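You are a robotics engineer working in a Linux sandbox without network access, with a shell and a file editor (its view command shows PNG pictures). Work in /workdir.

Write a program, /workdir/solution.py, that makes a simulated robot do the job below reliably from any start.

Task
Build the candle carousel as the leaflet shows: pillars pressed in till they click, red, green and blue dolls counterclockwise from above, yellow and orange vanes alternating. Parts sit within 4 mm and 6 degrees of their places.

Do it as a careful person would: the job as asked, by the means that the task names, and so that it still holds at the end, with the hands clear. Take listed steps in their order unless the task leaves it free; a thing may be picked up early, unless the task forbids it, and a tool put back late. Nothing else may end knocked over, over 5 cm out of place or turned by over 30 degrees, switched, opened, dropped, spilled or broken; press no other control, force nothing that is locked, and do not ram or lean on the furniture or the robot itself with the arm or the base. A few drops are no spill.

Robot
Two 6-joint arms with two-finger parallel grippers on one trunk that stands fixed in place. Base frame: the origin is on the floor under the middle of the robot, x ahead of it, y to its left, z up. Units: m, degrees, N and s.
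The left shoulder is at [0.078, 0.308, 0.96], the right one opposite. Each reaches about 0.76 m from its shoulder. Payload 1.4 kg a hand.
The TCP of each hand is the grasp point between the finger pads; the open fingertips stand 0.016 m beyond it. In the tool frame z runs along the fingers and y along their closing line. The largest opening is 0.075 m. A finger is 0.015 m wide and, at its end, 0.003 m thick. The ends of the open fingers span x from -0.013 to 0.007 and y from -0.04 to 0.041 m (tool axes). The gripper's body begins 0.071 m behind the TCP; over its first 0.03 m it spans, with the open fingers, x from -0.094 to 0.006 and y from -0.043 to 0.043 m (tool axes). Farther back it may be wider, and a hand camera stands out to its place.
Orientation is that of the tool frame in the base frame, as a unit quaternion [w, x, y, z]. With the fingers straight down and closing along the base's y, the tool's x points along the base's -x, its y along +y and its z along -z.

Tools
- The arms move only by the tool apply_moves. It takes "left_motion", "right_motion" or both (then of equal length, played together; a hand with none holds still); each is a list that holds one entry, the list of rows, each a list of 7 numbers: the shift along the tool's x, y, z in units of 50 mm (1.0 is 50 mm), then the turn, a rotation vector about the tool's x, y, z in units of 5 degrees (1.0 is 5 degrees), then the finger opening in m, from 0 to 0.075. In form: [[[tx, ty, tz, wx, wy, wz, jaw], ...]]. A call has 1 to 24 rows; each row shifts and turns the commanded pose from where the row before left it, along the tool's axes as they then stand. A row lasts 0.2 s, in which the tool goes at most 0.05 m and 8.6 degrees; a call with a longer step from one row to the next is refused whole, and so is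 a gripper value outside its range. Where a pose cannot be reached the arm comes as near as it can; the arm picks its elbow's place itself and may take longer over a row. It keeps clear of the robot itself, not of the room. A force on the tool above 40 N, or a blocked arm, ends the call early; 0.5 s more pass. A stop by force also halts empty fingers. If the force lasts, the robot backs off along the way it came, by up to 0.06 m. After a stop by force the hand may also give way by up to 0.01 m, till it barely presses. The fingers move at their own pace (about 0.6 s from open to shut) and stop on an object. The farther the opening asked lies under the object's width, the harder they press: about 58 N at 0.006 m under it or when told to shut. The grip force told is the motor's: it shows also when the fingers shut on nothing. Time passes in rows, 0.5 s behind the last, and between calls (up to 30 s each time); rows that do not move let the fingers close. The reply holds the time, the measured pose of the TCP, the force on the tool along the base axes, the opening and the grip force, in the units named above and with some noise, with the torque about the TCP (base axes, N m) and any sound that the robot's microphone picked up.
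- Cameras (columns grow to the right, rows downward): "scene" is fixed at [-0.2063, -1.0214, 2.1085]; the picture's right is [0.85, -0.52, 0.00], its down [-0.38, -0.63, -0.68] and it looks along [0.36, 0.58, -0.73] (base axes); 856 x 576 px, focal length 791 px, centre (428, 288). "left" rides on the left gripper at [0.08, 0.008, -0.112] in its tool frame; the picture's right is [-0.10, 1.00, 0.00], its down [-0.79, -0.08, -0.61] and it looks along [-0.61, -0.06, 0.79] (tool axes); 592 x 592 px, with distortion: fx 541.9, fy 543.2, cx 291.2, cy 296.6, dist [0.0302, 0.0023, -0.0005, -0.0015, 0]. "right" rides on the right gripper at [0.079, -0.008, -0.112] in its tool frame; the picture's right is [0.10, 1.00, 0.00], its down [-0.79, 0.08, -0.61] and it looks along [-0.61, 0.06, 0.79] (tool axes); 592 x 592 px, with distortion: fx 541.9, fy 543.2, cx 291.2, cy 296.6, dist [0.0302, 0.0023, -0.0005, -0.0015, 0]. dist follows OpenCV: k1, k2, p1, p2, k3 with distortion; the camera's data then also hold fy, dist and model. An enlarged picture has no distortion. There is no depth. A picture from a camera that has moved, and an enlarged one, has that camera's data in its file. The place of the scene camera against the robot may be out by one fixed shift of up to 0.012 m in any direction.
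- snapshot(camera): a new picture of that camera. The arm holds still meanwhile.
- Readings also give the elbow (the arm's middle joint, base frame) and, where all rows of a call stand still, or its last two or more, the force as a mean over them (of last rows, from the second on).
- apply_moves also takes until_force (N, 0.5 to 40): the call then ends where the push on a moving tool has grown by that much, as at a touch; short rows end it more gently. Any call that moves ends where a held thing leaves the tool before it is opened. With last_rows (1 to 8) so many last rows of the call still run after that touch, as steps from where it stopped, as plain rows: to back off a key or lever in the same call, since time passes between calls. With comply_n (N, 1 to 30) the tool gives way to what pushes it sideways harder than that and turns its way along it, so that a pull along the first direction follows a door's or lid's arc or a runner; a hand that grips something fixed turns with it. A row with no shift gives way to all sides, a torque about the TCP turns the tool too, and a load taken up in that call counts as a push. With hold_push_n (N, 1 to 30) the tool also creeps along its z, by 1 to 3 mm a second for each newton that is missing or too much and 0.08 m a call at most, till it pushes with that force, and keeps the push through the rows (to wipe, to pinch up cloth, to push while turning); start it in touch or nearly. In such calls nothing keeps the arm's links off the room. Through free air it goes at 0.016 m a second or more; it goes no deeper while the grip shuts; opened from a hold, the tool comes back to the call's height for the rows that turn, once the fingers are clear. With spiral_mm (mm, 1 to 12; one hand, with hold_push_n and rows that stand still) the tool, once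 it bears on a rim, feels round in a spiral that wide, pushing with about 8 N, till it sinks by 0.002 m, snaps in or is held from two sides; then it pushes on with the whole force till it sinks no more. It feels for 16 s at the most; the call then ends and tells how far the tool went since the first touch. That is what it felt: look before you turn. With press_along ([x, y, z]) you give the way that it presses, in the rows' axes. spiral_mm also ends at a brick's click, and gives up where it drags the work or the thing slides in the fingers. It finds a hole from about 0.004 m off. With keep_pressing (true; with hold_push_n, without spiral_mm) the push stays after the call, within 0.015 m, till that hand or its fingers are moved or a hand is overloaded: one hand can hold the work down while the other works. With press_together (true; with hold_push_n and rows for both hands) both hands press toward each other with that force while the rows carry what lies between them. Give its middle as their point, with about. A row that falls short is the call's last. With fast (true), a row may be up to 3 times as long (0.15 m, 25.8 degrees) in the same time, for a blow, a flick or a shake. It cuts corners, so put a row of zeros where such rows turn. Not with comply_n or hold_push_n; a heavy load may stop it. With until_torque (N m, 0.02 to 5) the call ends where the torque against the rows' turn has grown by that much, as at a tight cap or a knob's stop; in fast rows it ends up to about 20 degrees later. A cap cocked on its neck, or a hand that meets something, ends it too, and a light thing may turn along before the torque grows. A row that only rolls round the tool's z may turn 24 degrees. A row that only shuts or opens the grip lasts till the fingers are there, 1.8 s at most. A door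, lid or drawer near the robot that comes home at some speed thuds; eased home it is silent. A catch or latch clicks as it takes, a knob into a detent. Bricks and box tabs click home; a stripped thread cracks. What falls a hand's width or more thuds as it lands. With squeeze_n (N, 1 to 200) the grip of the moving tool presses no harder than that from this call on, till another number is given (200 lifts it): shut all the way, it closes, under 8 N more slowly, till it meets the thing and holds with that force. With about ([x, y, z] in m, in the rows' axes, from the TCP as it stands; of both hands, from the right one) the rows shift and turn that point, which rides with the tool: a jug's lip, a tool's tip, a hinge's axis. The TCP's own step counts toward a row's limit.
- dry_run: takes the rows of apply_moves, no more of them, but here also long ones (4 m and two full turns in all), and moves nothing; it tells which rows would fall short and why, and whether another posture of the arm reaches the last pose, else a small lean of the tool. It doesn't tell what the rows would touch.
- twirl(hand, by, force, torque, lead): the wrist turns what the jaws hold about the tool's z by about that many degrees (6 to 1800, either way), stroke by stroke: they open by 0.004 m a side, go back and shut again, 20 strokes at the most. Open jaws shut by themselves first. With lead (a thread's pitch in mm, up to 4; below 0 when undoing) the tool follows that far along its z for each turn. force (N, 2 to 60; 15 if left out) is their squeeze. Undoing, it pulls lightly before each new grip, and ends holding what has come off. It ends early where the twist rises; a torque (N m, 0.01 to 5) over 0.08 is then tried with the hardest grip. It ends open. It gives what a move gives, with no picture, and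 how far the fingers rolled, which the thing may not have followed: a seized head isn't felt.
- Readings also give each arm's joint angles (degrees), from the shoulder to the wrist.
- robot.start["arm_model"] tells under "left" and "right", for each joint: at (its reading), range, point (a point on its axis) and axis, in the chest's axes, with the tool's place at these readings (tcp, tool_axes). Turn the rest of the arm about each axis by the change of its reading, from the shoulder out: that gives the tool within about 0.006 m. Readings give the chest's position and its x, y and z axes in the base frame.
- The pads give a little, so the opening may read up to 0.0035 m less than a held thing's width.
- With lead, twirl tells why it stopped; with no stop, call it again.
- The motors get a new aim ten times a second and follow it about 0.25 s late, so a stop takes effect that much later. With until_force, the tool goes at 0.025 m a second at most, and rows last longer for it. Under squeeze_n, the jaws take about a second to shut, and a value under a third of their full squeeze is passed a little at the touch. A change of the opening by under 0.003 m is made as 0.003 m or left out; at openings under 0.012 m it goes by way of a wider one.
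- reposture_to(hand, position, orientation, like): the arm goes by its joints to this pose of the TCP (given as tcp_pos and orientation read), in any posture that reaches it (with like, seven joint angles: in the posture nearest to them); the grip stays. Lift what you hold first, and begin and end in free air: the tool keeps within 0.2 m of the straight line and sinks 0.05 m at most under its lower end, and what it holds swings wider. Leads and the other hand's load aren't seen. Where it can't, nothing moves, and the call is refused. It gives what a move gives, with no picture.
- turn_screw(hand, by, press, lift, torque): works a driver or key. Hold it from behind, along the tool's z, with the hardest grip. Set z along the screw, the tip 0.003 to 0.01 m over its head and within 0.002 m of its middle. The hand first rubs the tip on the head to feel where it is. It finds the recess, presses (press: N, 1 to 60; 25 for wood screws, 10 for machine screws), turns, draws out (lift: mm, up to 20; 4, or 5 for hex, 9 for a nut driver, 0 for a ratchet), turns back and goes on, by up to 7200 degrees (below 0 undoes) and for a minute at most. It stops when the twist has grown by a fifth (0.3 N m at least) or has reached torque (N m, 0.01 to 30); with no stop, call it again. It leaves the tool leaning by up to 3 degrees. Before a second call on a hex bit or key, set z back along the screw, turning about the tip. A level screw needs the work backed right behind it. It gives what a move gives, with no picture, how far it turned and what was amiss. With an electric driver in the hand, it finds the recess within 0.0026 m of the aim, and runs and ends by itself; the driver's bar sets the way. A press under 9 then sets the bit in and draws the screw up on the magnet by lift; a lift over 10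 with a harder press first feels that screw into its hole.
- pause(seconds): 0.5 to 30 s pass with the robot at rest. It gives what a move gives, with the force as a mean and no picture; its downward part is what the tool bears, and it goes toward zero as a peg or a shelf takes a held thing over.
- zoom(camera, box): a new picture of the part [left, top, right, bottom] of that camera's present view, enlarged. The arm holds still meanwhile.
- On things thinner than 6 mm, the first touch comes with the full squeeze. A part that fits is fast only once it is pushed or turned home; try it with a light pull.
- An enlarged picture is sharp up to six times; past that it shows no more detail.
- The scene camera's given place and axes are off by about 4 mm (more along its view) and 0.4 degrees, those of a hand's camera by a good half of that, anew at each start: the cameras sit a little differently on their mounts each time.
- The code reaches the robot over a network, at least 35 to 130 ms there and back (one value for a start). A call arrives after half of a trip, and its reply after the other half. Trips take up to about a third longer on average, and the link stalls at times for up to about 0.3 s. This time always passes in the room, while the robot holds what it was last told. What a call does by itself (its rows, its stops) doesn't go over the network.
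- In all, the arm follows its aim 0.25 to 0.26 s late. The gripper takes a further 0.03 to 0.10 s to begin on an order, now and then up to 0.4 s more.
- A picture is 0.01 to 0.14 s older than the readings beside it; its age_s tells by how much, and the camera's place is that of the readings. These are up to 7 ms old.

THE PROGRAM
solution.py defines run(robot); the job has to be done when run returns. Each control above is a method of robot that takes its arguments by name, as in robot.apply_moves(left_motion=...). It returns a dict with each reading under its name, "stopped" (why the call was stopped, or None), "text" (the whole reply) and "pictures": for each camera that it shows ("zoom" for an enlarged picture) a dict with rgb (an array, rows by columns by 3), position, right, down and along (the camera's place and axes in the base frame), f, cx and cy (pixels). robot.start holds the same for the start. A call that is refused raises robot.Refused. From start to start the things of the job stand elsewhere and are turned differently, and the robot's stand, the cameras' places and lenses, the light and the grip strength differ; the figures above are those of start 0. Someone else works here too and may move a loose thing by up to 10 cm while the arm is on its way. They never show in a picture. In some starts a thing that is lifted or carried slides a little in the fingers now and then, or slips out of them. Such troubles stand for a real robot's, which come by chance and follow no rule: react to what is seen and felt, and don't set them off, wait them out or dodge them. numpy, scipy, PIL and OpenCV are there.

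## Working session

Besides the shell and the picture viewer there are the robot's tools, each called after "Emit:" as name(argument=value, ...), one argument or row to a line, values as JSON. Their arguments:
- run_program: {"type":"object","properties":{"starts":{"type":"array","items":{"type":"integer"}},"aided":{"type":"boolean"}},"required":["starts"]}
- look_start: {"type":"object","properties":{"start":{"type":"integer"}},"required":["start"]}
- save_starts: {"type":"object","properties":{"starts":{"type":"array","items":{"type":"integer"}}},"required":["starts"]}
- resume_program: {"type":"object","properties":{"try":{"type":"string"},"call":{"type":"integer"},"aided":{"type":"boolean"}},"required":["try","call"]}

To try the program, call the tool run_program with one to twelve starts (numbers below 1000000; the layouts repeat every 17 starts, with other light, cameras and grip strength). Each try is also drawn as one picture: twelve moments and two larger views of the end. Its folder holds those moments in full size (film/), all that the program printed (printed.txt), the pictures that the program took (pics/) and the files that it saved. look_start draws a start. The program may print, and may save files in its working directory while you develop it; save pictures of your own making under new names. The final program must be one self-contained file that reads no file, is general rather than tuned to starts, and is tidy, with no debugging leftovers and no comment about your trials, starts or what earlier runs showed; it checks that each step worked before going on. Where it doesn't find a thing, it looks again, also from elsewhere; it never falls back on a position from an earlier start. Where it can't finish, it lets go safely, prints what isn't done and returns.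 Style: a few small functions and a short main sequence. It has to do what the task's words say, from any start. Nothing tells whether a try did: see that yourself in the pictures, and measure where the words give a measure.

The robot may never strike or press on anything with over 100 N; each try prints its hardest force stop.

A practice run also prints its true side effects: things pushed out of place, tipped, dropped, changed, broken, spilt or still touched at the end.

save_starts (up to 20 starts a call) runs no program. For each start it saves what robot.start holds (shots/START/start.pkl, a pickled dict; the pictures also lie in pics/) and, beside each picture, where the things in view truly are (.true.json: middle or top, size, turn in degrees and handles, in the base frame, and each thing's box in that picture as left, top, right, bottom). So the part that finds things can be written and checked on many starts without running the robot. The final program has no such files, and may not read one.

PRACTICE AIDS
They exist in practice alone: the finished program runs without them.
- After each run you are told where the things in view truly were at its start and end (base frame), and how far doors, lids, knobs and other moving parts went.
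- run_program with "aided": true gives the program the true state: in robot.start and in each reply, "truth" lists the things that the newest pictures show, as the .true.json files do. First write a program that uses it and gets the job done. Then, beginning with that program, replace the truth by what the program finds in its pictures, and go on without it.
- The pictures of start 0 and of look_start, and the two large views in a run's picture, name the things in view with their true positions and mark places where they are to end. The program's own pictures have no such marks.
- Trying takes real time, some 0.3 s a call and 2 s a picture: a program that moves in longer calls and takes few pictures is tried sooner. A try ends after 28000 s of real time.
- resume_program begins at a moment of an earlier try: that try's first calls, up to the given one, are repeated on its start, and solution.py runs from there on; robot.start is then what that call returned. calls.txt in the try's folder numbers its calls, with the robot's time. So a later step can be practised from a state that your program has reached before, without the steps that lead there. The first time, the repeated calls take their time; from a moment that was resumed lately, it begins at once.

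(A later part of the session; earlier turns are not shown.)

```bash
cd /workdir; cut -c1-220 runs/004_start16/printed.txt | head -90; ls runs/004_start16/pics
```

```text
/workdir/runs/004_start16 True 2
0.8 real 0.85 cmd [ 285.9  430.2 1000. ] err [-2.5 -1.   2.9] [-0.35  0.69  0.  ] [-25.7, 6.8, 0.0, 92.3, 82.2, 90.2, -25.0] [3.7, 1.7, 3.1] []
time: 0.8
left_tcp_pos: [0.2834, 0.4292, 1.0029]
left_orientation: [-0.011, -0.006, 1.0, -0.003]
left_force: [3.7, 1.7, 3.1]
left_torque: [-0.04, 0.07, 0.02]
left_finger_gap: 0.075
left_grip_force: 0.0
left_joint angles: [-25.7, 6.8, 0.0, 92.3, 82.2, 90.2, -25.0]
left_elbow: [0.106, 0.3219, 1.2221]
right_tcp_pos: [0.2384, -0.4908, 0.9944]
right_orientation: [0.001, 0.007, 1.0, 0.003]
right_force: [-1.0, -0.1, -0.3]
right_torque: [-0.03, 0.03, -0.01]
right_finger_gap: 0.075
right_grip_force: 0.0
right_joint angles: [-40.9, 4.8, 0.0, 96.3, 79.0, 89.7, -40.1]
right_elbow: [0.092, -0.3268, 1.223]
left joints allow a turn about the tool's z of: [90.0, -150.0]
chest position: [-0.0, 0.0, 0.9601]
chest axes: [[1.0, 0.0, 0.0], [0.0, 1.0, 0.0], [0.0, 0.0, 1.0]] ['stopped', 'text', 'time', 'left_tcp_pos', 'left_orientation', 'left_force', 'left_torque', 'left_finger_gap', 'left_grip_force', 'left_joint angles', 'lef
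2.5 real 1.78 cmd [ 500.  100. 1000.] err [-8.770e+01  1.373e+02  1.000e-01] [-0.46 -1.83 -0.92] [9.0, 28.7, 0.0, 63.6, 85.9, 89.9, 8.1] [-11.6, 1.6, -6.6] []
3.9 real 1.45 cmd [530.  50. 860.] err [-92.7 141.8   9.4] [-0.11  0.34 -0.11] [14.4, 40.0, 0.0, 75.9, 64.5, 89.8, 14.2] [0.7, 1.0, 4.1] []
4.7 real 0.76 cmd [530.  50. 860.] err [-88.7 140.7   8.5] [-0.34 -0.57  0.11] [14.4, 40.0, 0.0, 75.9, 63.4, 89.8, 14.5] [0.8, 0.8, 1.7] []
5.4 real 0.78 cmd [530.  50. 860.] err [-88.8 140.7   8.4] [-0.34 -0.57  0.11] [14.4, 40.0, 0.0, 75.9, 63.4, 89.8, 14.5] [-0.3, 0.2, 1.9] []
6.2 real 1.45 cmd [531.  50. 860.] err [-89.9 140.6   8.3] [-0.34 -0.57  0.23] [14.4, 40.0, 0.0, 75.9, 63.4, 89.8, 14.5] [-1.4, 0.5, 2.9] []
6.9 real 0.76 cmd [532.  50. 860.] err [-91.  140.6   8.2] [-0.34 -0.46  0.23] [14.4, 40.0, 0.0, 76.0, 63.4, 89.8, 14.5] [-3.8, 1.2, 1.6] []
7.7 real 0.71 cmd [533.  50. 860.] err [-92.2 140.4   7.9] [-0.34 -0.46  0.23] [14.4, 40.1, 0.0, 76.0, 63.4, 89.8, 14.5] [-6.4, 0.9, 0.4] []
8.4 real 0.75 cmd [534.  50. 860.] err [-93.5 140.5   6. ] [-0.23 -0.23  0.11] [14.4, 40.4, 0.0, 76.0, 63.5, 89.8, 14.5] [-9.5, 4.0, 1.0] []
9.3 real 0.84 cmd [535.  50. 860.] err [-94.1 140.5   5.2] [-0.23 -0.11  0.23] [14.4, 40.6, 0.0, 75.8, 63.5, 89.8, 14.5] [-11.2, 3.9, -1.5] []
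10.1 real 0.73 cmd [536.  50. 860.] err [-94.1 140.1   5.6] [-0.34 -0.34  0.23] [14.4, 40.7, 0.0, 75.5, 63.5, 89.8, 14.5] [-11.5, 4.1, -0.4] []
10.8 real 0.77 cmd [537.  50. 860.] err [-91.2 139.4   5.2] [-0.34 -0.57  0.23] [14.4, 41.3, 0.0, 74.5, 63.5, 89.8, 14.5] [-12.8, 2.8, -1.0] []
11.6 real 1.52 cmd [538.  50. 860.] err [-91.4 139.4   5.4] [-0.46 -0.8   0.23] [14.3, 41.3, 0.0, 74.4, 63.5, 89.8, 14.5] [-12.0, 2.5, -0.7] []
12.4 real 0.85 cmd [537.  50. 860.] err [-90.3 139.1   5.4] [-0.46 -0.8   0.23] [14.4, 41.3, 0.0, 74.3, 63.5, 89.8, 14.5] [-9.2, 2.4, 0.3] []
13.1 real 0.77 cmd [536.  50. 860.] err [-89.  139.1   5.4] [-0.46 -0.8   0.23] [14.4, 41.3, 0.0, 74.3, 63.5, 89.8, 14.5] [-5.0, 1.3, 0.9] []
13.9 real 0.72 cmd [535.  50. 860.] err [-88.  138.9   5.4] [-0.46 -0.92  0.23] [14.4, 41.3, 0.0, 74.3, 63.5, 89.8, 14.5] [-1.9, 1.2, 2.2] []
14.7 real 0.77 cmd [534.  50. 860.] err [-86.9 139.    5.4] [-0.46 -0.92  0.23] [14.4, 41.3, 0.0, 74.3, 63.4, 89.8, 14.5] [2.0, 0.0, 2.1] []
15.4 real 1.09 cmd [533.  50. 860.] err [-86.  138.9   5.5] [-0.46 -0.92  0.23] [14.4, 41.3, 0.0, 74.3, 63.5, 89.8, 14.5] [3.8, -0.7, 1.8] []
16.2 real 1.07 cmd [532.  50. 860.] err [-87.7 139.4   3.7] [-0.34 -0.46  0.11] [14.4, 41.3, 0.0, 74.8, 63.4, 89.8, 14.5] [3.9, 0.0, 1.5] []
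16.9 real 1.42 cmd [531.  50. 860.] err [-87.7 139.6   3. ] [-0.23 -0.23  0.11] [14.4, 41.3, 0.0, 75.0, 63.4, 89.8, 14.5] [4.9, -1.0, 1.4] []
17.7 real 0.76 cmd [530.  50. 860.] err [-89.8 140.6   0.6] [-0.11  0.46  0.11] [14.4, 41.3, 0.0, 75.7, 63.4, 89.8, 14.6] [6.4, 0.1, 2.8] []
18.5 real 0.76 cmd [530.  51. 860.] err [-89.9 139.7   0.6] [0.   0.46 0.11] [14.4, 41.3, 0.0, 75.7, 63.4, 89.8, 14.5] [5.2, 0.0, 2.2] []
19.2 real 1.15 cmd [530.  52. 860.] err [-9.08e+01  1.39e+02 -1.00e-01] [0.   0.69 0.23] [14.4, 41.3, 0.0, 76.0, 63.4, 89.8, 14.5] [6.7, -1.0, 1.4] []
20.0 real 1.09 cmd [530.  53. 860.] err [-91.5 139.   -1. ] [0.   0.8  0.34] [14.2, 41.3, 0.0, 76.2, 63.3, 89.8, 14.5] [7.0, -2.3, 1.9] []
20.8 real 0.84 cmd [530.  54. 860.] err [-91.4 138.1  -1.1] [0.   0.8  0.34] [14.2, 41.3, 0.0, 76.2, 63.2, 89.8, 14.5] [6.3, -2.0, 1.0] []
21.5 real 0.73 cmd [530.  55. 860.] err [-91.4 137.7  -1.4] [0.   0.8  0.34] [14.1, 41.3, 0.0, 76.2, 63.2, 89.8, 14.5] [5.1, -1.5, 0.8] []
22.3 real 1.35 cmd [530.  56. 860.] err [-91.4 136.9  -1.4] [0.   0.8  0.46] [14.1, 41.3, 0.0, 76.3, 63.2, 89.8, 14.5] [5.9, -1.7, 1.0] []
23.0 real 0.73 cmd [530.  57. 860.] err [-91.5 136.2  -1.6] [0.   0.8  0.46] [14.1, 41.3, 0.0, 76.3, 63.2, 89.8, 14.5] [7.3, -2.4, 1.4] []
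23.8 real 0.73 cmd [530.  58. 860.] err [-92.2 135.5  -2.5] [0.11 0.92 0.46] [14.1, 41.3, 0.0, 76.6, 63.1, 89.9, 14.4] [8.0, -2.3, 1.3] []
24.6 real 0.76 cmd [530.  57. 860.] err [-92.2 136.4  -2.7] [0.11 0.92 0.46] [14.1, 41.2, 0.0, 76.6, 63.0, 89.8, 14.5] [6.5, -2.0, 1.3] []
25.3 real 0.79 cmd [530.  56. 860.] err [-92.4 137.1  -2.7] [0.11 0.92 0.46] [14.1, 41.2, 0.0, 76.6, 63.0, 89.8, 14.5] [4.8, -1.6, 0.5] []
26.1 real 0.77 cmd [530.  55. 860.] err [-92.4 138.2  -2.7] [0.11 0.92 0.46] [14.1, 41.2, 0.0, 76.6, 63.0, 89.8, 14.5] [5.8, -1.5, 0.0] []
26.8 real 0.73 cmd [530.  54. 860.] err [-92.8 138.6  -2.8] [0.11 0.92 0.23] [14.2, 41.2, 0.0, 76.7, 63.0, 89.8, 14.5] [3.3, -0.8, 0.4] []
27.6 real 1.43 cmd [530.  53. 860.] err [-93.  139.2  -2.8] [0.11 1.03 0.23] [14.3, 41.2, 0.0, 76.7, 63.0, 89.8, 14.5] [0.5, 0.3, -0.4] []
28.4 real 0.82 cmd [530.  52. 860.] err [-93.3 139.9  -2.5] [0.11 1.03 0.23] [14.3, 41.2, 0.0, 76.7, 63.0, 89.8, 14.5] [0.7, 1.0, -0.5] []
29.1 real 0.91 cmd [530.  51. 860.] err [-93.4 140.5  -2.5] [0.11 1.03 0.23] [14.4, 41.2, 0.0, 76.7, 63.1, 89.8, 14.5] [-0.8, 0.3, -0.4] []
29.9 real 0.89 cmd [530.  50. 860.] err [-93.2 141.4  -2.7] [0.11 1.03 0.11] [14.4, 41.2, 0.0, 76.7, 63.1, 89.8, 14.6] [-1.8, 1.1, -0.5] []
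30.6 real 0.76 cmd [530.  50. 861.] err [-93.2 141.4  -3.6] [0.11 1.03 0.11] [14.4, 41.2, 0.0, 76.7, 63.1, 89.8, 14.6] [-0.8, 1.0, -1.4] []
31.4 real 0.77 cmd [530.  50. 862.] err [-93.2 141.4  -4.6] [0.11 1.03 0.11] [14.4, 41.2, 0.0, 76.6, 63.1, 89.8, 14.6] [-1.1, 1.2, -1.1] []
32.2 real 0.95 cmd [530.  50. 863.] err [-93.3 141.2  -5.5] [0.11 1.03 0.11] [14.4, 41.2, 0.0, 76.6, 63.1, 89.8, 14.6] [-2.7, 1.7, -1.6] []
32.9 real 1.58 cmd [530.  50. 864.] err [-93.4 141.2  -6.3] [0.11 1.03 0.11] [14.4, 41.2, 0.0, 76.6, 63.2, 89.8, 14.6] [-3.0, 1.3, -1.8] []
33.7 real 0.84 cmd [530.  50. 865.] err [-93.4 141.3  -7.2] [0.11 1.03 0.23] [14.4, 41.2, 0.0, 76.6, 63.2, 89.8, 14.6] [-1.5, 1.7, -2.2] []
34.5 real 0.87 cmd [530.  50. 866.] err [-93.7 141.1  -7.9] [0.11 1.03 0.11] [14.5, 41.2, 0.0, 76.6, 63.2, 89.8, 14.6] [-4.6, 2.1, -1.8] []
35.2 real 0.82 cmd [530.  50. 867.] err [-93.6 141.1  -8.8] [0.11 1.03 0.11] [14.4, 41.2, 0.0, 76.6, 63.3, 89.8, 14.6] [-2.9, 1.7, -1.5] []
36.0 real 0.84 cmd [530.  50. 868.] err [-92.5 140.6  -9. ] [0.11 0.92 0.11] [14.5, 41.2, 0.0, 76.4, 63.3, 89.8, 14.6] [-4.9, 1.9, -2.6] []
36.7 real 0.81 cmd [530.  50. 867.] err [-92.3 140.6  -8. ] [0.11 0.8  0.11] [14.5, 41.2, 0.0, 76.4, 63.3, 89.8, 14.6] [-2.4, 2.2, -2.5] []
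37.5 real 0.81 cmd [530.  50. 866.] err [-92.1 140.5  -7. ] [0.   0.8  0.11] [14.5, 41.2, 0.0, 76.3, 63.2, 89.8, 14.6] [-2.7, 1.8, -2.1] []
38.2 real 1.67 cmd [530.  50. 865.] err [-92.  140.4  -6. ] [0.   0.69 0.11] [14.5, 41.2, 0.0, 76.3, 63.2, 89.9, 14.6] [-1.7, 1.5, -2.2] []
39.0 real 1.10 cmd [530.  50. 864.] err [-91.9 140.4  -5. ] [0.   0.69 0.11] [14.5, 41.2, 0.0, 76.3, 63.2, 89.9, 14.6] [0.2, -0.3, -0.5] []
39.8 real 1.05 cmd [530.  50. 863.] err [-91.8 140.4  -4. ] [0.   0.69 0.23] [14.5, 41.2, 0.0, 76.3, 63.1, 89.9, 14.7] [1.1, 1.3, -1.1] []
40.5 real 0.86 cmd [530.  50. 862.] err [-91.7 140.5  -3.1] [0.   0.57 0.23] [14.5, 41.2, 0.0, 76.3, 63.1, 89.9, 14.6] [-1.2, 0.7, -0.7] []
41.3 real 0.82 cmd [530.  50. 861.] err [-91.5 140.2  -2.1] [0.   0.57 0.11] [14.5, 41.2, 0.0, 76.3, 63.1, 89.9, 14.7] [0.9, 0.5, -0.5] []
42.1 real 0.85 cmd [530.  50. 860.] err [-91.5 140.3  -1.2] [0.   0.57 0.23] [14.5, 41.2, 0.0, 76.3, 63.0, 89.9, 14.6] [-0.2, 0.9, -0.9] []
1.4552404880523682 taken ['stopped', 'text', 'taken', 'pictures']
{'position': array([0.3598, 0.1974, 0.9712]), 'right': array([ 0.0967,  0.9953, -0.0012]), 'down': array([ 0.7938, -0.0763,  0.6034]), 'along': array([ 0.6005, -0.0592, -0.7974]), 'f': 541.9, 'cx': 291.2, 'cy': 296.6, 'f
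1.1558356285095215 2.96 times; it has an f, cx and cy of its own
{'position': array([0.3598, 0.1974, 0.9712]), 'right': array([ 0.0967,  0.9953, -0.0012]), 'down': array([ 0.7938, -0.0763,  0.6034]), 'along': array([ 0.6005, -0.0592, -0.7974]), 'f': 1605.2, 'cx': 269.6, 'cy': 433.0, '
1.1869661808013916 taken
{'stopped': None, 'text': 'left hand would fall short: row 1 (row 1: joint 4 at its end (1 is at the shoulder); short by 0.32 m and 0.0 degrees; no clear posture reaches the last pose from here)', 'left hand would fall s
{'stopped': None, 'text': 'time: 43.9\nleft_tcp_pos: [0.4386, 0.1903, 0.8588]\nleft_orientation: [-0.005, -0.002, 1.0, 0.0]\nleft_force: [-0.9, 0.2, 0.4]\nleft_mean force: [-0.45, 0.65, 0.08]\nleft_torque: [-0.04, 0.08, 
000_left.json
000_left.png
000_right.json
000_right.png
000_scene.json
000_scene.png
061_left.json
061_left.png
062_zoom.json
062_zoom.png
063_scene.json
063_scene.png
```

```bash
cd /workdir; cat > dev/kin.py <<'E'
import numpy as np, pickle
from scipy.spatial.transform import Rotation as Rot
import cv2
J=[0,1,3,4,5,6]
def rot(v): return cv2.Rodrigues(np.asarray(v,float))[0]
def rotvec(R): return Rot.from_matrix(R).as_rotvec()
def frame(R=np.eye(3),p=(0,0,0)):
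    T=np.eye(4);T[:3,:3]=R;T[:3,3]=p;return T
def inv(T): return frame(T[:3,:3].T,-T[:3,:3].T@T[:3,3])
def pose(r,h):
    q=r[h+'_orientation']; return frame(Rot.from_quat([q[1],q[2],q[3],q[0]]).as_matrix(),r[h+'_tcp_pos'])
def tool(p,az,tilt):
    return frame(rot([0,0,np.radians(az)])@rot([0,-np.radians(tilt),0])@np.diag([-1.,1,-1]),p)
class Chain:
    def __init__(s,start,h):
        m=start['arm_model'][h]; c=np.array(start['chest position'])
        s.at=np.radians(m['at'])[J]; s.lim=np.radians(m['range'])[J]
        s.pt=np.array(m['point'])[J]+c; s.ax=np.array(m['axis'])[J]; s.ax/=np.linalg.norm(s.ax,axis=1)[:,None]
        U,_,V=np.linalg.svd(np.array(m['tool_axes']).T); s.T0=frame(U@V,np.array(m['tcp'])+c)
    def fk(s,q,full=False):
        R=np.eye(3);t=np.zeros(3);P=[];A=[]
        for i in range(6):
            P.append(R@s.pt[i]+t);A.append(R@s.ax[i])
            R=R@rot(s.ax[i]*(q[i]-s.at[i])); t=P[-1]-R@s.pt[i]
        T=frame(R,t)@s.T0
        if not full: return T
        P=np.array(P);A=np.array(A)
        return T,np.vstack([np.cross(A,T[:3,3]-P).T,A.T]),P
    def ik(s,T,q=None,n=40):
        q=(s.at if q is None else q).copy()
        for _ in range(n):
            F,Jm,_=s.fk(q,True); e=np.r_[T[:3,3]-F[:3,3],rotvec(T[:3,:3]@F[:3,:3].T)]
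            if np.abs(e).max()<1e-6: break
            d=np.linalg.solve(Jm.T@Jm+1e-6*np.eye(6),Jm.T@e); d*=min(1,.4/np.abs(d).max())
            q=np.clip(q+d,s.lim[:,0],s.lim[:,1])
        return q,np.abs(e).max()<1e-4
E
cat > dev/t1.py <<'E'
from kin import *
np.set_printoptions(precision=4,suppress=True,linewidth=200)
s=pickle.load(open('../shots/16/start.pkl','rb'))
L=Chain(s,'left');R=Chain(s,'right')
print(L.fk(np.radians([14.5, 41.2, 76.3, 63.0, 89.9, 14.6])))
for C in (L,R):
    T,Jm,P=C.fk(np.radians([0,0,90,90,90,0]),True);print(T,P,Jm,sep='\n')
def mint(C,p,az):
    for t in range(0,90,2):
        q,ok=C.ik(tool(p,az,t),np.radians([0,40,60,50,90,0]))
        if ok and np.degrees(q[2])>22 and np.degrees(q[3])<84: return t
    return -1
azs=list(range(-120,121,15))
print(' '*30,*['%4d'%a for a in azs])
for n,C in (('L',L),('R',R)):
  for p in ([.55,.04,.77],[.55,.04,.87],[.55,.04,.95],[.55,.04,.99],[.613,.103,.77],[.613,-.023,.77],[.487,.103,.77],[.487,-.023,.77],[.55,-.034,.87],[.55,.114,.87],[.4,.4,.87],[.4,.4,.93],[.68,.44,.77],[.69,.29,.75],[.385,-.15,.77],[.385,-.4,.77],[.64,-.12,.75],[.5,0,.95],[.46,0,.95]):
    print(n,'%-28s'%p,*['%4d'%mint(C,p,a) for a in azs])
E
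cd dev; python3 t1.py
```

```text
[[-1.     -0.0016 -0.009   0.4388]
 [-0.0016  1.      0.0006  0.1903]
 [ 0.009   0.0006 -1.      0.8589]
 [ 0.      0.      0.      1.    ]]
[[-1.      0.0002 -0.0001  0.281 ]
 [ 0.0002  1.      0.      0.3   ]
 [ 0.0001  0.     -1.      1.0438]
 [ 0.      0.      0.      1.    ]]
[[0.06   0.3    0.9192]
 [0.08   0.3    0.9601]
 [0.08   0.2999 1.2241]
 [0.325  0.3    1.284 ]
 [0.3646 0.2999 1.21  ]
 [0.325  0.3    1.1747]]
[[ 0.      0.0837 -0.1803 -0.2403  0.     -0.    ]
 [-0.221  -0.      0.      0.      0.1663 -0.044 ]
 [ 0.     -0.201  -0.201   0.044   0.0001 -0.    ]
 [ 0.      0.0001  0.0001  0.0001  1.      0.0001]
 [ 0.      1.      1.      1.     -0.0001 -0.    ]
 [-1.      0.     -0.     -0.     -0.0001  1.    ]]
[[-1.      0.0001 -0.0001  0.281 ]
 [ 0.0001  1.     -0.     -0.3   ]
 [ 0.0001 -0.     -1.      1.0438]
 [ 0.      0.      0.      1.    ]]
[[ 0.06   -0.3     0.9192]
 [ 0.08   -0.3     0.9601]
 [ 0.08   -0.3     1.2241]
 [ 0.3249 -0.3     1.2841]
 [ 0.3645 -0.3     1.2101]
 [ 0.325  -0.3     1.1748]]
[[ 0.      0.0837 -0.1803 -0.2403  0.     -0.    ]
 [ 0.221   0.     -0.     -0.     -0.1663  0.044 ]
 [-0.     -0.201  -0.201   0.044   0.      0.    ]
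 [ 0.     -0.0001 -0.0001 -0.0001 -1.     -0.0001]
 [ 0.      1.      1.      1.     -0.0001  0.    ]
 [ 1.      0.     -0.     -0.      0.0001 -1.    ]]
                               -120 -105  -90  -75  -60  -45  -30  -15    0   15   30   45   60   75   90  105  120
L [0.55, 0.04, 0.77]             -1   -1   22   20   18   16   16   16   18   18   22   32   -1   -1   -1   -1   -1
L [0.55, 0.04, 0.87]             -1   -1   34   26   24   22   22   22   22   26   30   58   -1   -1   -1   -1   -1
L [0.55, 0.04, 0.95]             -1   -1   48   36   32   30   28   28   30   34   44   -1   -1   -1   -1   -1   -1
L [0.55, 0.04, 0.99]             -1   -1   58   42   36   34   32   34   36   40   52   -1   -1   -1   -1   -1   -1
L [0.613, 0.103, 0.77]           -1   -1   74   36   28   26   24   24   26   28   32   46   -1   -1   -1   -1   -1
L [0.613, -0.023, 0.77]          -1   -1   72   50   42   38   38   38   42   50   72   -1   -1   -1   -1   -1   -1
L [0.487, 0.103, 0.77]            0    0    0    0    0    0    0    0    0    0    0    0    0    0    0   -1   -1
L [0.487, -0.023, 0.77]          18   14   12   12   12   12   12   12   12   12   14   18    0    0   -1   -1   -1
L [0.55, -0.034, 0.87]           -1   82   46   36   32   30   30   32   34   40   60   -1   -1   -1   -1   -1   -1
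L [0.55, 0.114, 0.87]            -1   -1   20   16   16   14   14   14   14   16   16   18   -1   -1   -1   -1   -1
L [0.4, 0.4, 0.87]               -1    0    0    0    0    0    0    0    0    0    0    0    0    0    0    0    0
L [0.4, 0.4, 0.93]               -1    0    0    0    0    0    0    0    0    0    0    0    0    0    0    0    0
L [0.68, 0.44, 0.77]             -1   -1   -1   -1   -1   64   46   40   36   36   38   40   50   74   -1   -1   -1
L [0.69, 0.29, 0.75]             -1   -1   -1   -1   64   44   38   36   34   36   38   46   68   -1   -1   -1   -1
L [0.385, -0.15, 0.77]           26   20   18   18   16   16   18   18   20   28   -1   -1   -1   -1   -1   -1   -1
L [0.385, -0.4, 0.77]            -1   -1   -1   -1   -1   -1   -1   -1   -1   -1   -1   -1   -1   -1   -1   -1   -1
L [0.64, -0.12, 0.75]            -1   -1   -1   -1   68   60   60   66   -1   -1   -1   -1   -1   -1   -1   -1   -1
L [0.5, 0, 0.95]                 -1   54   34   28   24   24   24   24   26   30   40   -1   -1   -1   -1   -1   -1
L [0.46, 0, 0.95]                -1   30   20   18   16   16   16   16   18   20   28   -1   -1   -1   -1   -1   -1
R [0.55, 0.04, 0.77]             -1   -1   -1   -1   -1   -1   54   36   30   28   26   26   28   32   40   80   -1
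R [0.55, 0.04, 0.87]             -1   -1   -1   -1   -1   -1   62   42   36   32   30   32   32   36   46   80   -1
R [0.55, 0.04, 0.95]             -1   -1   -1   -1   -1   -1   72   52   42   38   38   38   40   46   56   84   -1
R [0.55, 0.04, 0.99]             -1   -1   -1   -1   -1   -1   76   56   48   44   42   42   44   50   62   86   -1
R [0.613, 0.103, 0.77]           -1   -1   -1   -1   -1   -1   -1   -1   60   52   50   50   54   62   -1   -1   -1
R [0.613, -0.023, 0.77]          -1   -1   -1   -1   -1   -1   52   40   34   32   32   32   36   44   68   -1   -1
R [0.487, 0.103, 0.77]           -1   -1   -1   -1   -1   -1   -1   38   30   26   24   24   24   26   30   42   -1
R [0.487, -0.023, 0.77]          -1   -1   -1    0    0    0    0    4    4    6    6    6    6    4    2    0    0
R [0.55, -0.034, 0.87]           -1   -1   -1   -1   -1   72   32   26   24   22   22   22   24   26   34   -1   -1
R [0.55, 0.114, 0.87]            -1   -1   -1   -1   -1   -1   -1   66   50   44   42   42   44   48   58   82   -1
R [0.4, 0.4, 0.87]               -1   -1   -1   -1   -1   -1   -1   -1   -1   -1   -1   -1   -1   -1   -1   -1   -1
R [0.4, 0.4, 0.93]               -1   -1   -1   -1   -1   -1   -1   -1   -1   -1   -1   -1   -1   -1   -1   -1   -1
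R [0.68, 0.44, 0.77]             -1   -1   -1   -1   -1   -1   -1   -1   -1   -1   -1   -1   -1   -1   -1   -1   -1
R [0.69, 0.29, 0.75]             -1   -1   -1   -1   -1   -1   -1   -1   -1   -1   -1   -1   -1   -1   -1   -1   -1
R [0.385, -0.15, 0.77]           -1   -1    0    0    0    0    0    0    0    0    0    0    0    0    0    0    0
R [0.385, -0.4, 0.77]             0    0    0    0    0    0    0    0    0    0    0    0    0    0    0    0   -1
R [0.64, -0.12, 0.75]            -1   -1   -1   -1   -1   56   38   32   30   28   30   32   36   48   -1   -1   -1
R [0.5, 0, 0.95]                 -1   -1   -1   -1   -1   -1   40   30   26   24   24   24   24   28   34   54   -1
R [0.46, 0, 0.95]                -1   -1   -1   -1   -1   -1   28   20   18   16   16   16   16   18   20   30   -1
```

```bash
cd /workdir; cat > dev/base0.py <<'E'
from kin import *
import time
LOG=[]
class Arm:
    def __init__(s,robot,h):
        s.robot=robot;s.h=h;s.ch=Chain(robot.start,h);s.r=robot.start
        s.cmd=pose(robot.start,h);s.jaw=.075;s.q=s.ch.at.copy();s.qc=s.q.copy()
    def rows(s,path):
        out=[];A=s.cmd
        for B in path:
            D=inv(A)@B; out.append([*map(float,D[:3,3]/.05),*map(float,np.degrees(rotvec(D[:3,:3]))/5),s.jaw]);A=B
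        return out
    def send(s,path,**k):
        for i in range(0,len(path),24):
            p=path[i:i+24]
            r=s.robot.apply_moves(**{s.h+'_motion':[s.rows(p)]},**k); s.cmd=p[-1].copy(); s.r=r
            s.qc,_=s.ch.ik(s.cmd,s.qc); s.q=np.radians(r[s.h+'_joint angles'])[J]
            LOG.append(('move',s.h,[a.copy() for a in p],{a:b for a,b in r.items() if a!='pictures'}))
            if r['stopped']: print('STOP',r['stopped']); break
        return r
    def line(s,B,step=.04,A=None):
        A=s.cmd if A is None else A
        w=rotvec(A[:3,:3].T@B[:3,:3]);d=B[:3,3]-A[:3,3]
        n=int(max(1,np.ceil(np.linalg.norm(d)/step),np.ceil(np.degrees(np.linalg.norm(w))/(step*200))))
        return [frame(A[:3,:3]@rot(w*i/n),A[:3,3]+d*i/n) for i in range(1,n+1)]
    def go(s,B,step=.04,**k):
        p=s.line(B,step);q=s.qc
        for T in p:
            q,ok=s.ch.ik(T,q)
            if not ok: print('UNREACH',T[:3,3]);return
        return s.send(p,**k)
    def snap(s,tag=''):
        p=s.robot.snapshot(camera=s.h)['pictures'][s.h]; LOG.append(('pic',s.h,tag,p,s.r)); return p
def proj(p,X):
    d=np.array(X)-p['position']
    return np.array([p['cx']+p['f']*d@p['right']/(d@p['along']),p['cy']+p['f']*d@p['down']/(d@p['along'])])
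def scenezoom(robot,X,w,tag=''):
    p=robot.start['pictures']['scene'];u=proj(p,X);w=w*p['f']/np.linalg.norm(np.array(X)-p['position'])
    z=robot.zoom(camera='scene',box=[int(max(0,u[0]-1.48*w)),int(max(0,u[1]-w)),int(min(856,u[0]+1.48*w)),int(min(576,u[1]+w))])['pictures']['zoom'];LOG.append(('pic','scene',tag,z,None));return z
def dump(): pickle.dump(LOG,open('log.pkl','wb'))
E
cat > solution.py <<'E'
import sys; sys.path.insert(0,'/workdir/dev')
from base0 import *
def run(robot):
    L=Arm(robot,'left');R=Arm(robot,'right')
    L.go(tool([.3,.43,1.02],0,0)); 
    R.go(tool([.42,-.25,1.0],90,30)); 
    L.go(tool([.45,.1,1.05],-90,50))
    R.go(tool([.45,-.2,1.0],0,30)); scenezoom(robot,[.42,-.2,1.1],.2,'grip'); L.snap('grip')
    R.go(tool([.5,-.2,1.0],0,90)); scenezoom(robot,[.42,-.2,1.0],.2,'grip'); L.snap('grip')
    R.jaw=0
    R.go(tool([.5,-.2,1.0],0,60)); scenezoom(robot,[.42,-.2,1.05],.2,'grip'); L.snap('grip'); R.snap('shut')
    R.jaw=.075
    R.go(tool([.35,-.4,1.0],0,20))
    b=np.array([.522,.037,0])
    for az,t,dx,z in ((-28,35,0,.96),(-28,35,0,.9),(-28,35,0,.83),(-28,20,0,.83),(-28,20,0,.79),(-28,45,0,.83),(-60,30,0,.83),(0,30,0,.83),(-28,0,-.08,.83),(-28,0,-.08,.9),(-28,30,0,.9)):
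        L.go(tool(b+[dx,0,z],az,t)); L.send([L.cmd]*3); L.snap('base')
    # friction
    q0=L.qc.copy()
    for j in range(6):
        for s in (3,-3,3,-3):
            for n in (1,):
                q=q0.copy(); q[j]+=np.radians(s)
                L.go(L.ch.fk(q),step=.01); a=np.degrees(L.q-L.qc)
                L.send([L.cmd]*3); print(j,s,a.round(1),np.degrees(L.q-L.qc).round(1),L.r['left_force'])
        L.go(L.ch.fk(q0),step=.01)
    L.go(tool([.35,.3,1.0],0,20))
    for az,t,dx,z in ((35,45,0,.96),(35,35,0,.9),(35,35,0,.83),(35,25,0,.83),(35,25,0,.79),(35,45,0,.83),(60,35,0,.83),(0,35,0,.83),(35,10,-.08,.83),(35,10,-.08,.87)):
        R.go(tool(b+[dx,0,z],az,t)); R.send([R.cmd]*3); R.snap('base')
    R.go(tool([.35,-.3,1.0],0,20))
    dump()
E
```

```text
(no output)
```

Emit:
run_program(
  starts=[13],
)

```text
start 13: the program ran to its end; ended at 146 s after 132 calls; force stops 0; side effects: none; picture: runs/005_start13/film.png
truly, at the start (base frame, m): carousel base middle [0.522, 0.037, 0.75], turned -92.0 degrees; doll turntable middle [0.406, 0.416, 0.834], turned -77.0 degrees; red carousel doll middle [0.507, 0.221, 0.773], turned -84.0 degrees; green carousel doll middle [0.526, 0.342, 0.773], turned -90.0 degrees; blue carousel doll middle [0.525, 0.27, 0.773], turned -88.0 degrees; carousel bridge middle [0.615, 0.285, 0.747], turned -57.0 degrees; rotor hub middle [0.574, 0.489, 0.762], turned -86.0 degrees; yellow vane middle [0.419, -0.173, 0.766], turned 7.0 degrees; orange vane middle [0.425, -0.223, 0.766], turned 7.0 degrees; yellow vane middle [0.444, -0.372, 0.766], turned 7.0 degrees; orange vane middle [0.431, -0.273, 0.766], turned 7.0 degrees; yellow vane middle [0.45, -0.421, 0.766], turned 7.0 degrees;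 orange vane middle [0.437, -0.322, 0.766], turned 7.0 degrees; tea light middle [0.512, -0.126, 0.748], turned -94.0 degrees; tea light middle [0.517, -0.2, 0.748], turned -58.0 degrees; tea light middle [0.611, -0.177, 0.748], turned -128.0 degrees
truly, at the end (base frame, m): carousel base middle [0.522, 0.037, 0.75], turned -92.0 degrees; doll turntable middle [0.406, 0.416, 0.834], turned -77.0 degrees; red carousel doll middle [0.507, 0.221, 0.773], turned -84.0 degrees; green carousel doll middle [0.526, 0.342, 0.773], turned -90.0 degrees; blue carousel doll middle [0.525, 0.27, 0.773], turned -88.0 degrees; carousel bridge middle [0.615, 0.285, 0.747], turned -57.0 degrees; rotor hub middle [0.574, 0.489, 0.762], turned -86.0 degrees; yellow vane middle [0.419, -0.173, 0.766], turned 7.0 degrees; orange vane middle [0.425, -0.223, 0.766], turned 7.0 degrees; yellow vane middle [0.444, -0.372, 0.766], turned 7.0 degrees; orange vane middle [0.431, -0.273, 0.766], turned 7.0 degrees; yellow vane middle [0.45, -0.421, 0.766], turned 7.0 degrees; orange vane middle [0.437, -0.322, 0.766], turned 7.0 degrees; tea light middle [0.512, -0.126, 0.748], turned -94.0 degrees; tea light middle [0.517, -0.2, 0.748], turned -58.0 degrees; tea light middle [0.611, -0.177, 0.748], turned -128.0 degrees
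UNREACH [0.442 0.037 0.9  ]
0 3 [-0.5  2.7 -1.1  1.   0.3  0.7] [-0.5  2.7 -1.1  1.   0.3  0.7] [11.1, -6.3, 0.8]
0 -3 [ 0.3  2.2 -0.1  0.5  0.4  0.5] [ 0.3  2.2 -0.1  0.5  0.4  0.5] [4.8, -2.8, -1.8]
0 3 [-0.4  2.2 -0.1  0.4  0.3  0.6] [-0.4  2.2 -0.2  0.4  0.3  0.6] [3.1, -2.6, -1.7]
0 -3 [0.3 2.  0.1 0.3 0.4 0.5] [0.3 2.  0.1 0.3 0.4 0.5] [3.9, -2.9, -1.6]
1 3 [-0.3 -0.8  0.1  0.2  0.4  0.5] [-0.3 -0.8  0.1  0.2  0.4  0.5] [-1.5, 0.7, 2.0]
1 -3 [-0.3  2.5 -0.1  0.4  0.4  0.5] [-0.3  2.5 -0.1  0.4  0.4  0.5] [6.3, -3.2, -1.7]
1 3 [-0.3 -0.5  0.1  0.2  0.4  0.5] [-0.3 -0.5  0.   0.2  0.4  0.5] [-9.7, 5.4, -2.0]
1 -3 [-0.3  2.9 -0.2  0.4  0.4  0.5] [-0.3  2.9 -0.2  0.4  0.4  0.5] [5.9, -3.0, -2.3]
2 3 [-0.2 -0.   0.1  0.3  0.4  0.5] [-0.2 -0.   0.2  0.3  0.4  0.5] [5.8, -3.1, 1.8]
2 -3 [-0.2 -0.1  0.7  0.3  0.4  0.5] [-0.2 -0.1  0.7  0.3  0.4  0.5] [-8.1, 5.7, -2.5]
2 3 [-0.2 -0.  -1.3  0.3  0.3  0.5] [-0.3 -0.  -1.2  0.3  0.3  0.5] [3.7, -1.8, 3.1]
2 -3 [-0.2 -0.1  1.   0.2  0.4  0.5] [-0.3 -0.   1.   0.2  0.4  0.5] [-6.8, 4.2, -3.0]
3 3 [-0.2 -0.  -0.6 -1.5  0.4  0.5] [-0.2 -0.  -0.6 -0.7  0.4  0.5] [0.2, 0.4, 0.5]
3 -3 [-0.2 -0.  -0.6  1.7  0.4  0.5] [-0.2 -0.  -0.6  1.3  0.4  0.5] [-0.2, 1.0, 0.2]
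3 3 [-0.2 -0.  -0.3 -1.7  0.3  0.5] [-0.2 -0.  -0.3 -1.5  0.4  0.4] [3.8, -2.8, 2.0]
3 -3 [-0.2 -0.  -0.3  1.1  0.4  0.5] [-0.2 -0.  -0.3  1.   0.4  0.5] [0.7, 0.0, 1.5]
4 3 [-0.2 -0.  -0.3 -0.6 -1.   0.5] [-0.2 -0.  -0.3 -0.6 -0.9  0.5] [-4.5, 2.0, -1.7]
4 -3 [-0.2 -0.  -0.3 -0.6  1.2  0.4] [-0.2 -0.  -0.3 -0.6  0.9  0.4] [0.9, -1.2, 0.6]
4 3 [-0.2 -0.  -0.3 -0.5 -1.3  0.4] [-0.2 -0.  -0.3 -0.5 -0.9  0.4] [2.4, -0.7, 0.3]
4 -3 [-0.1 -0.  -0.3 -0.6  1.4  0.4] [-0.1 -0.  -0.2 -0.6  1.1  0.4] [1.8, -0.5, 1.1]
5 3 [-0.1 -0.  -0.3 -0.5 -0.5 -0.8] [-0.1 -0.  -0.3 -0.5 -0.5 -0.5] [-2.7, 1.3, 0.0]
5 -3 [-0.1 -0.  -0.3 -0.5 -0.5  1.1] [-0.1 -0.  -0.2 -0.5 -0.5  0.8] [0.7, 0.1, 0.4]
5 3 [-0.2 -0.  -0.2 -0.5 -0.5 -1.1] [-0.2 -0.  -0.2 -0.5 -0.5 -0.5] [3.2, -2.1, 1.8]
5 -3 [-0.2  0.1 -0.2 -0.5 -0.4  1.2] [-0.2 -0.  -0.2 -0.5 -0.4  0.7] [2.7, -2.4, 2.2]
```

```bash
cd /workdir; cat > dev/view.py <<'E'
import cv2,numpy as np,glob,sys
def grid(ims,n,w=None,h=None):
    w=w or max(i.shape[1] for i in ims);h=h or max(i.shape[0] for i in ims)
    out=[]
    for i in ims:
        s=min(w/i.shape[1],h/i.shape[0]); j=cv2.resize(i,None,fx=s,fy=s,interpolation=cv2.INTER_AREA if s<1 else cv2.INTER_CUBIC) if s!=1 else i
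        o=np.zeros((h,w,3),np.uint8);o[:j.shape[0],:j.shape[1]]=j[:h,:w];out.append(o)
    while len(out)%n: out.append(np.zeros_like(out[0]))
    return np.vstack([np.hstack(out[i:i+n]) for i in range(0,len(out),n)])
E
python3 -c "
import sys;sys.path.insert(0,'dev')
from view import *
import pickle
L=[l for l in pickle.load(open('runs/005_start13/log.pkl','rb')) if l[0]=='pic']
g=[l[3]['rgb'][...,::-1].copy() for l in L if l[2]!='base']
cv2.imwrite('pics/a.png',grid([g[0],g[2],g[4],g[1],g[3],g[5]],3,640,500))
g=[l[3]['rgb'][...,::-1].copy() for l in L if l[2]=='base']
cv2.imwrite('pics/b.png',grid(g[:9]+g[11:14],4,440,440))
"
```

```text
(no output)
```

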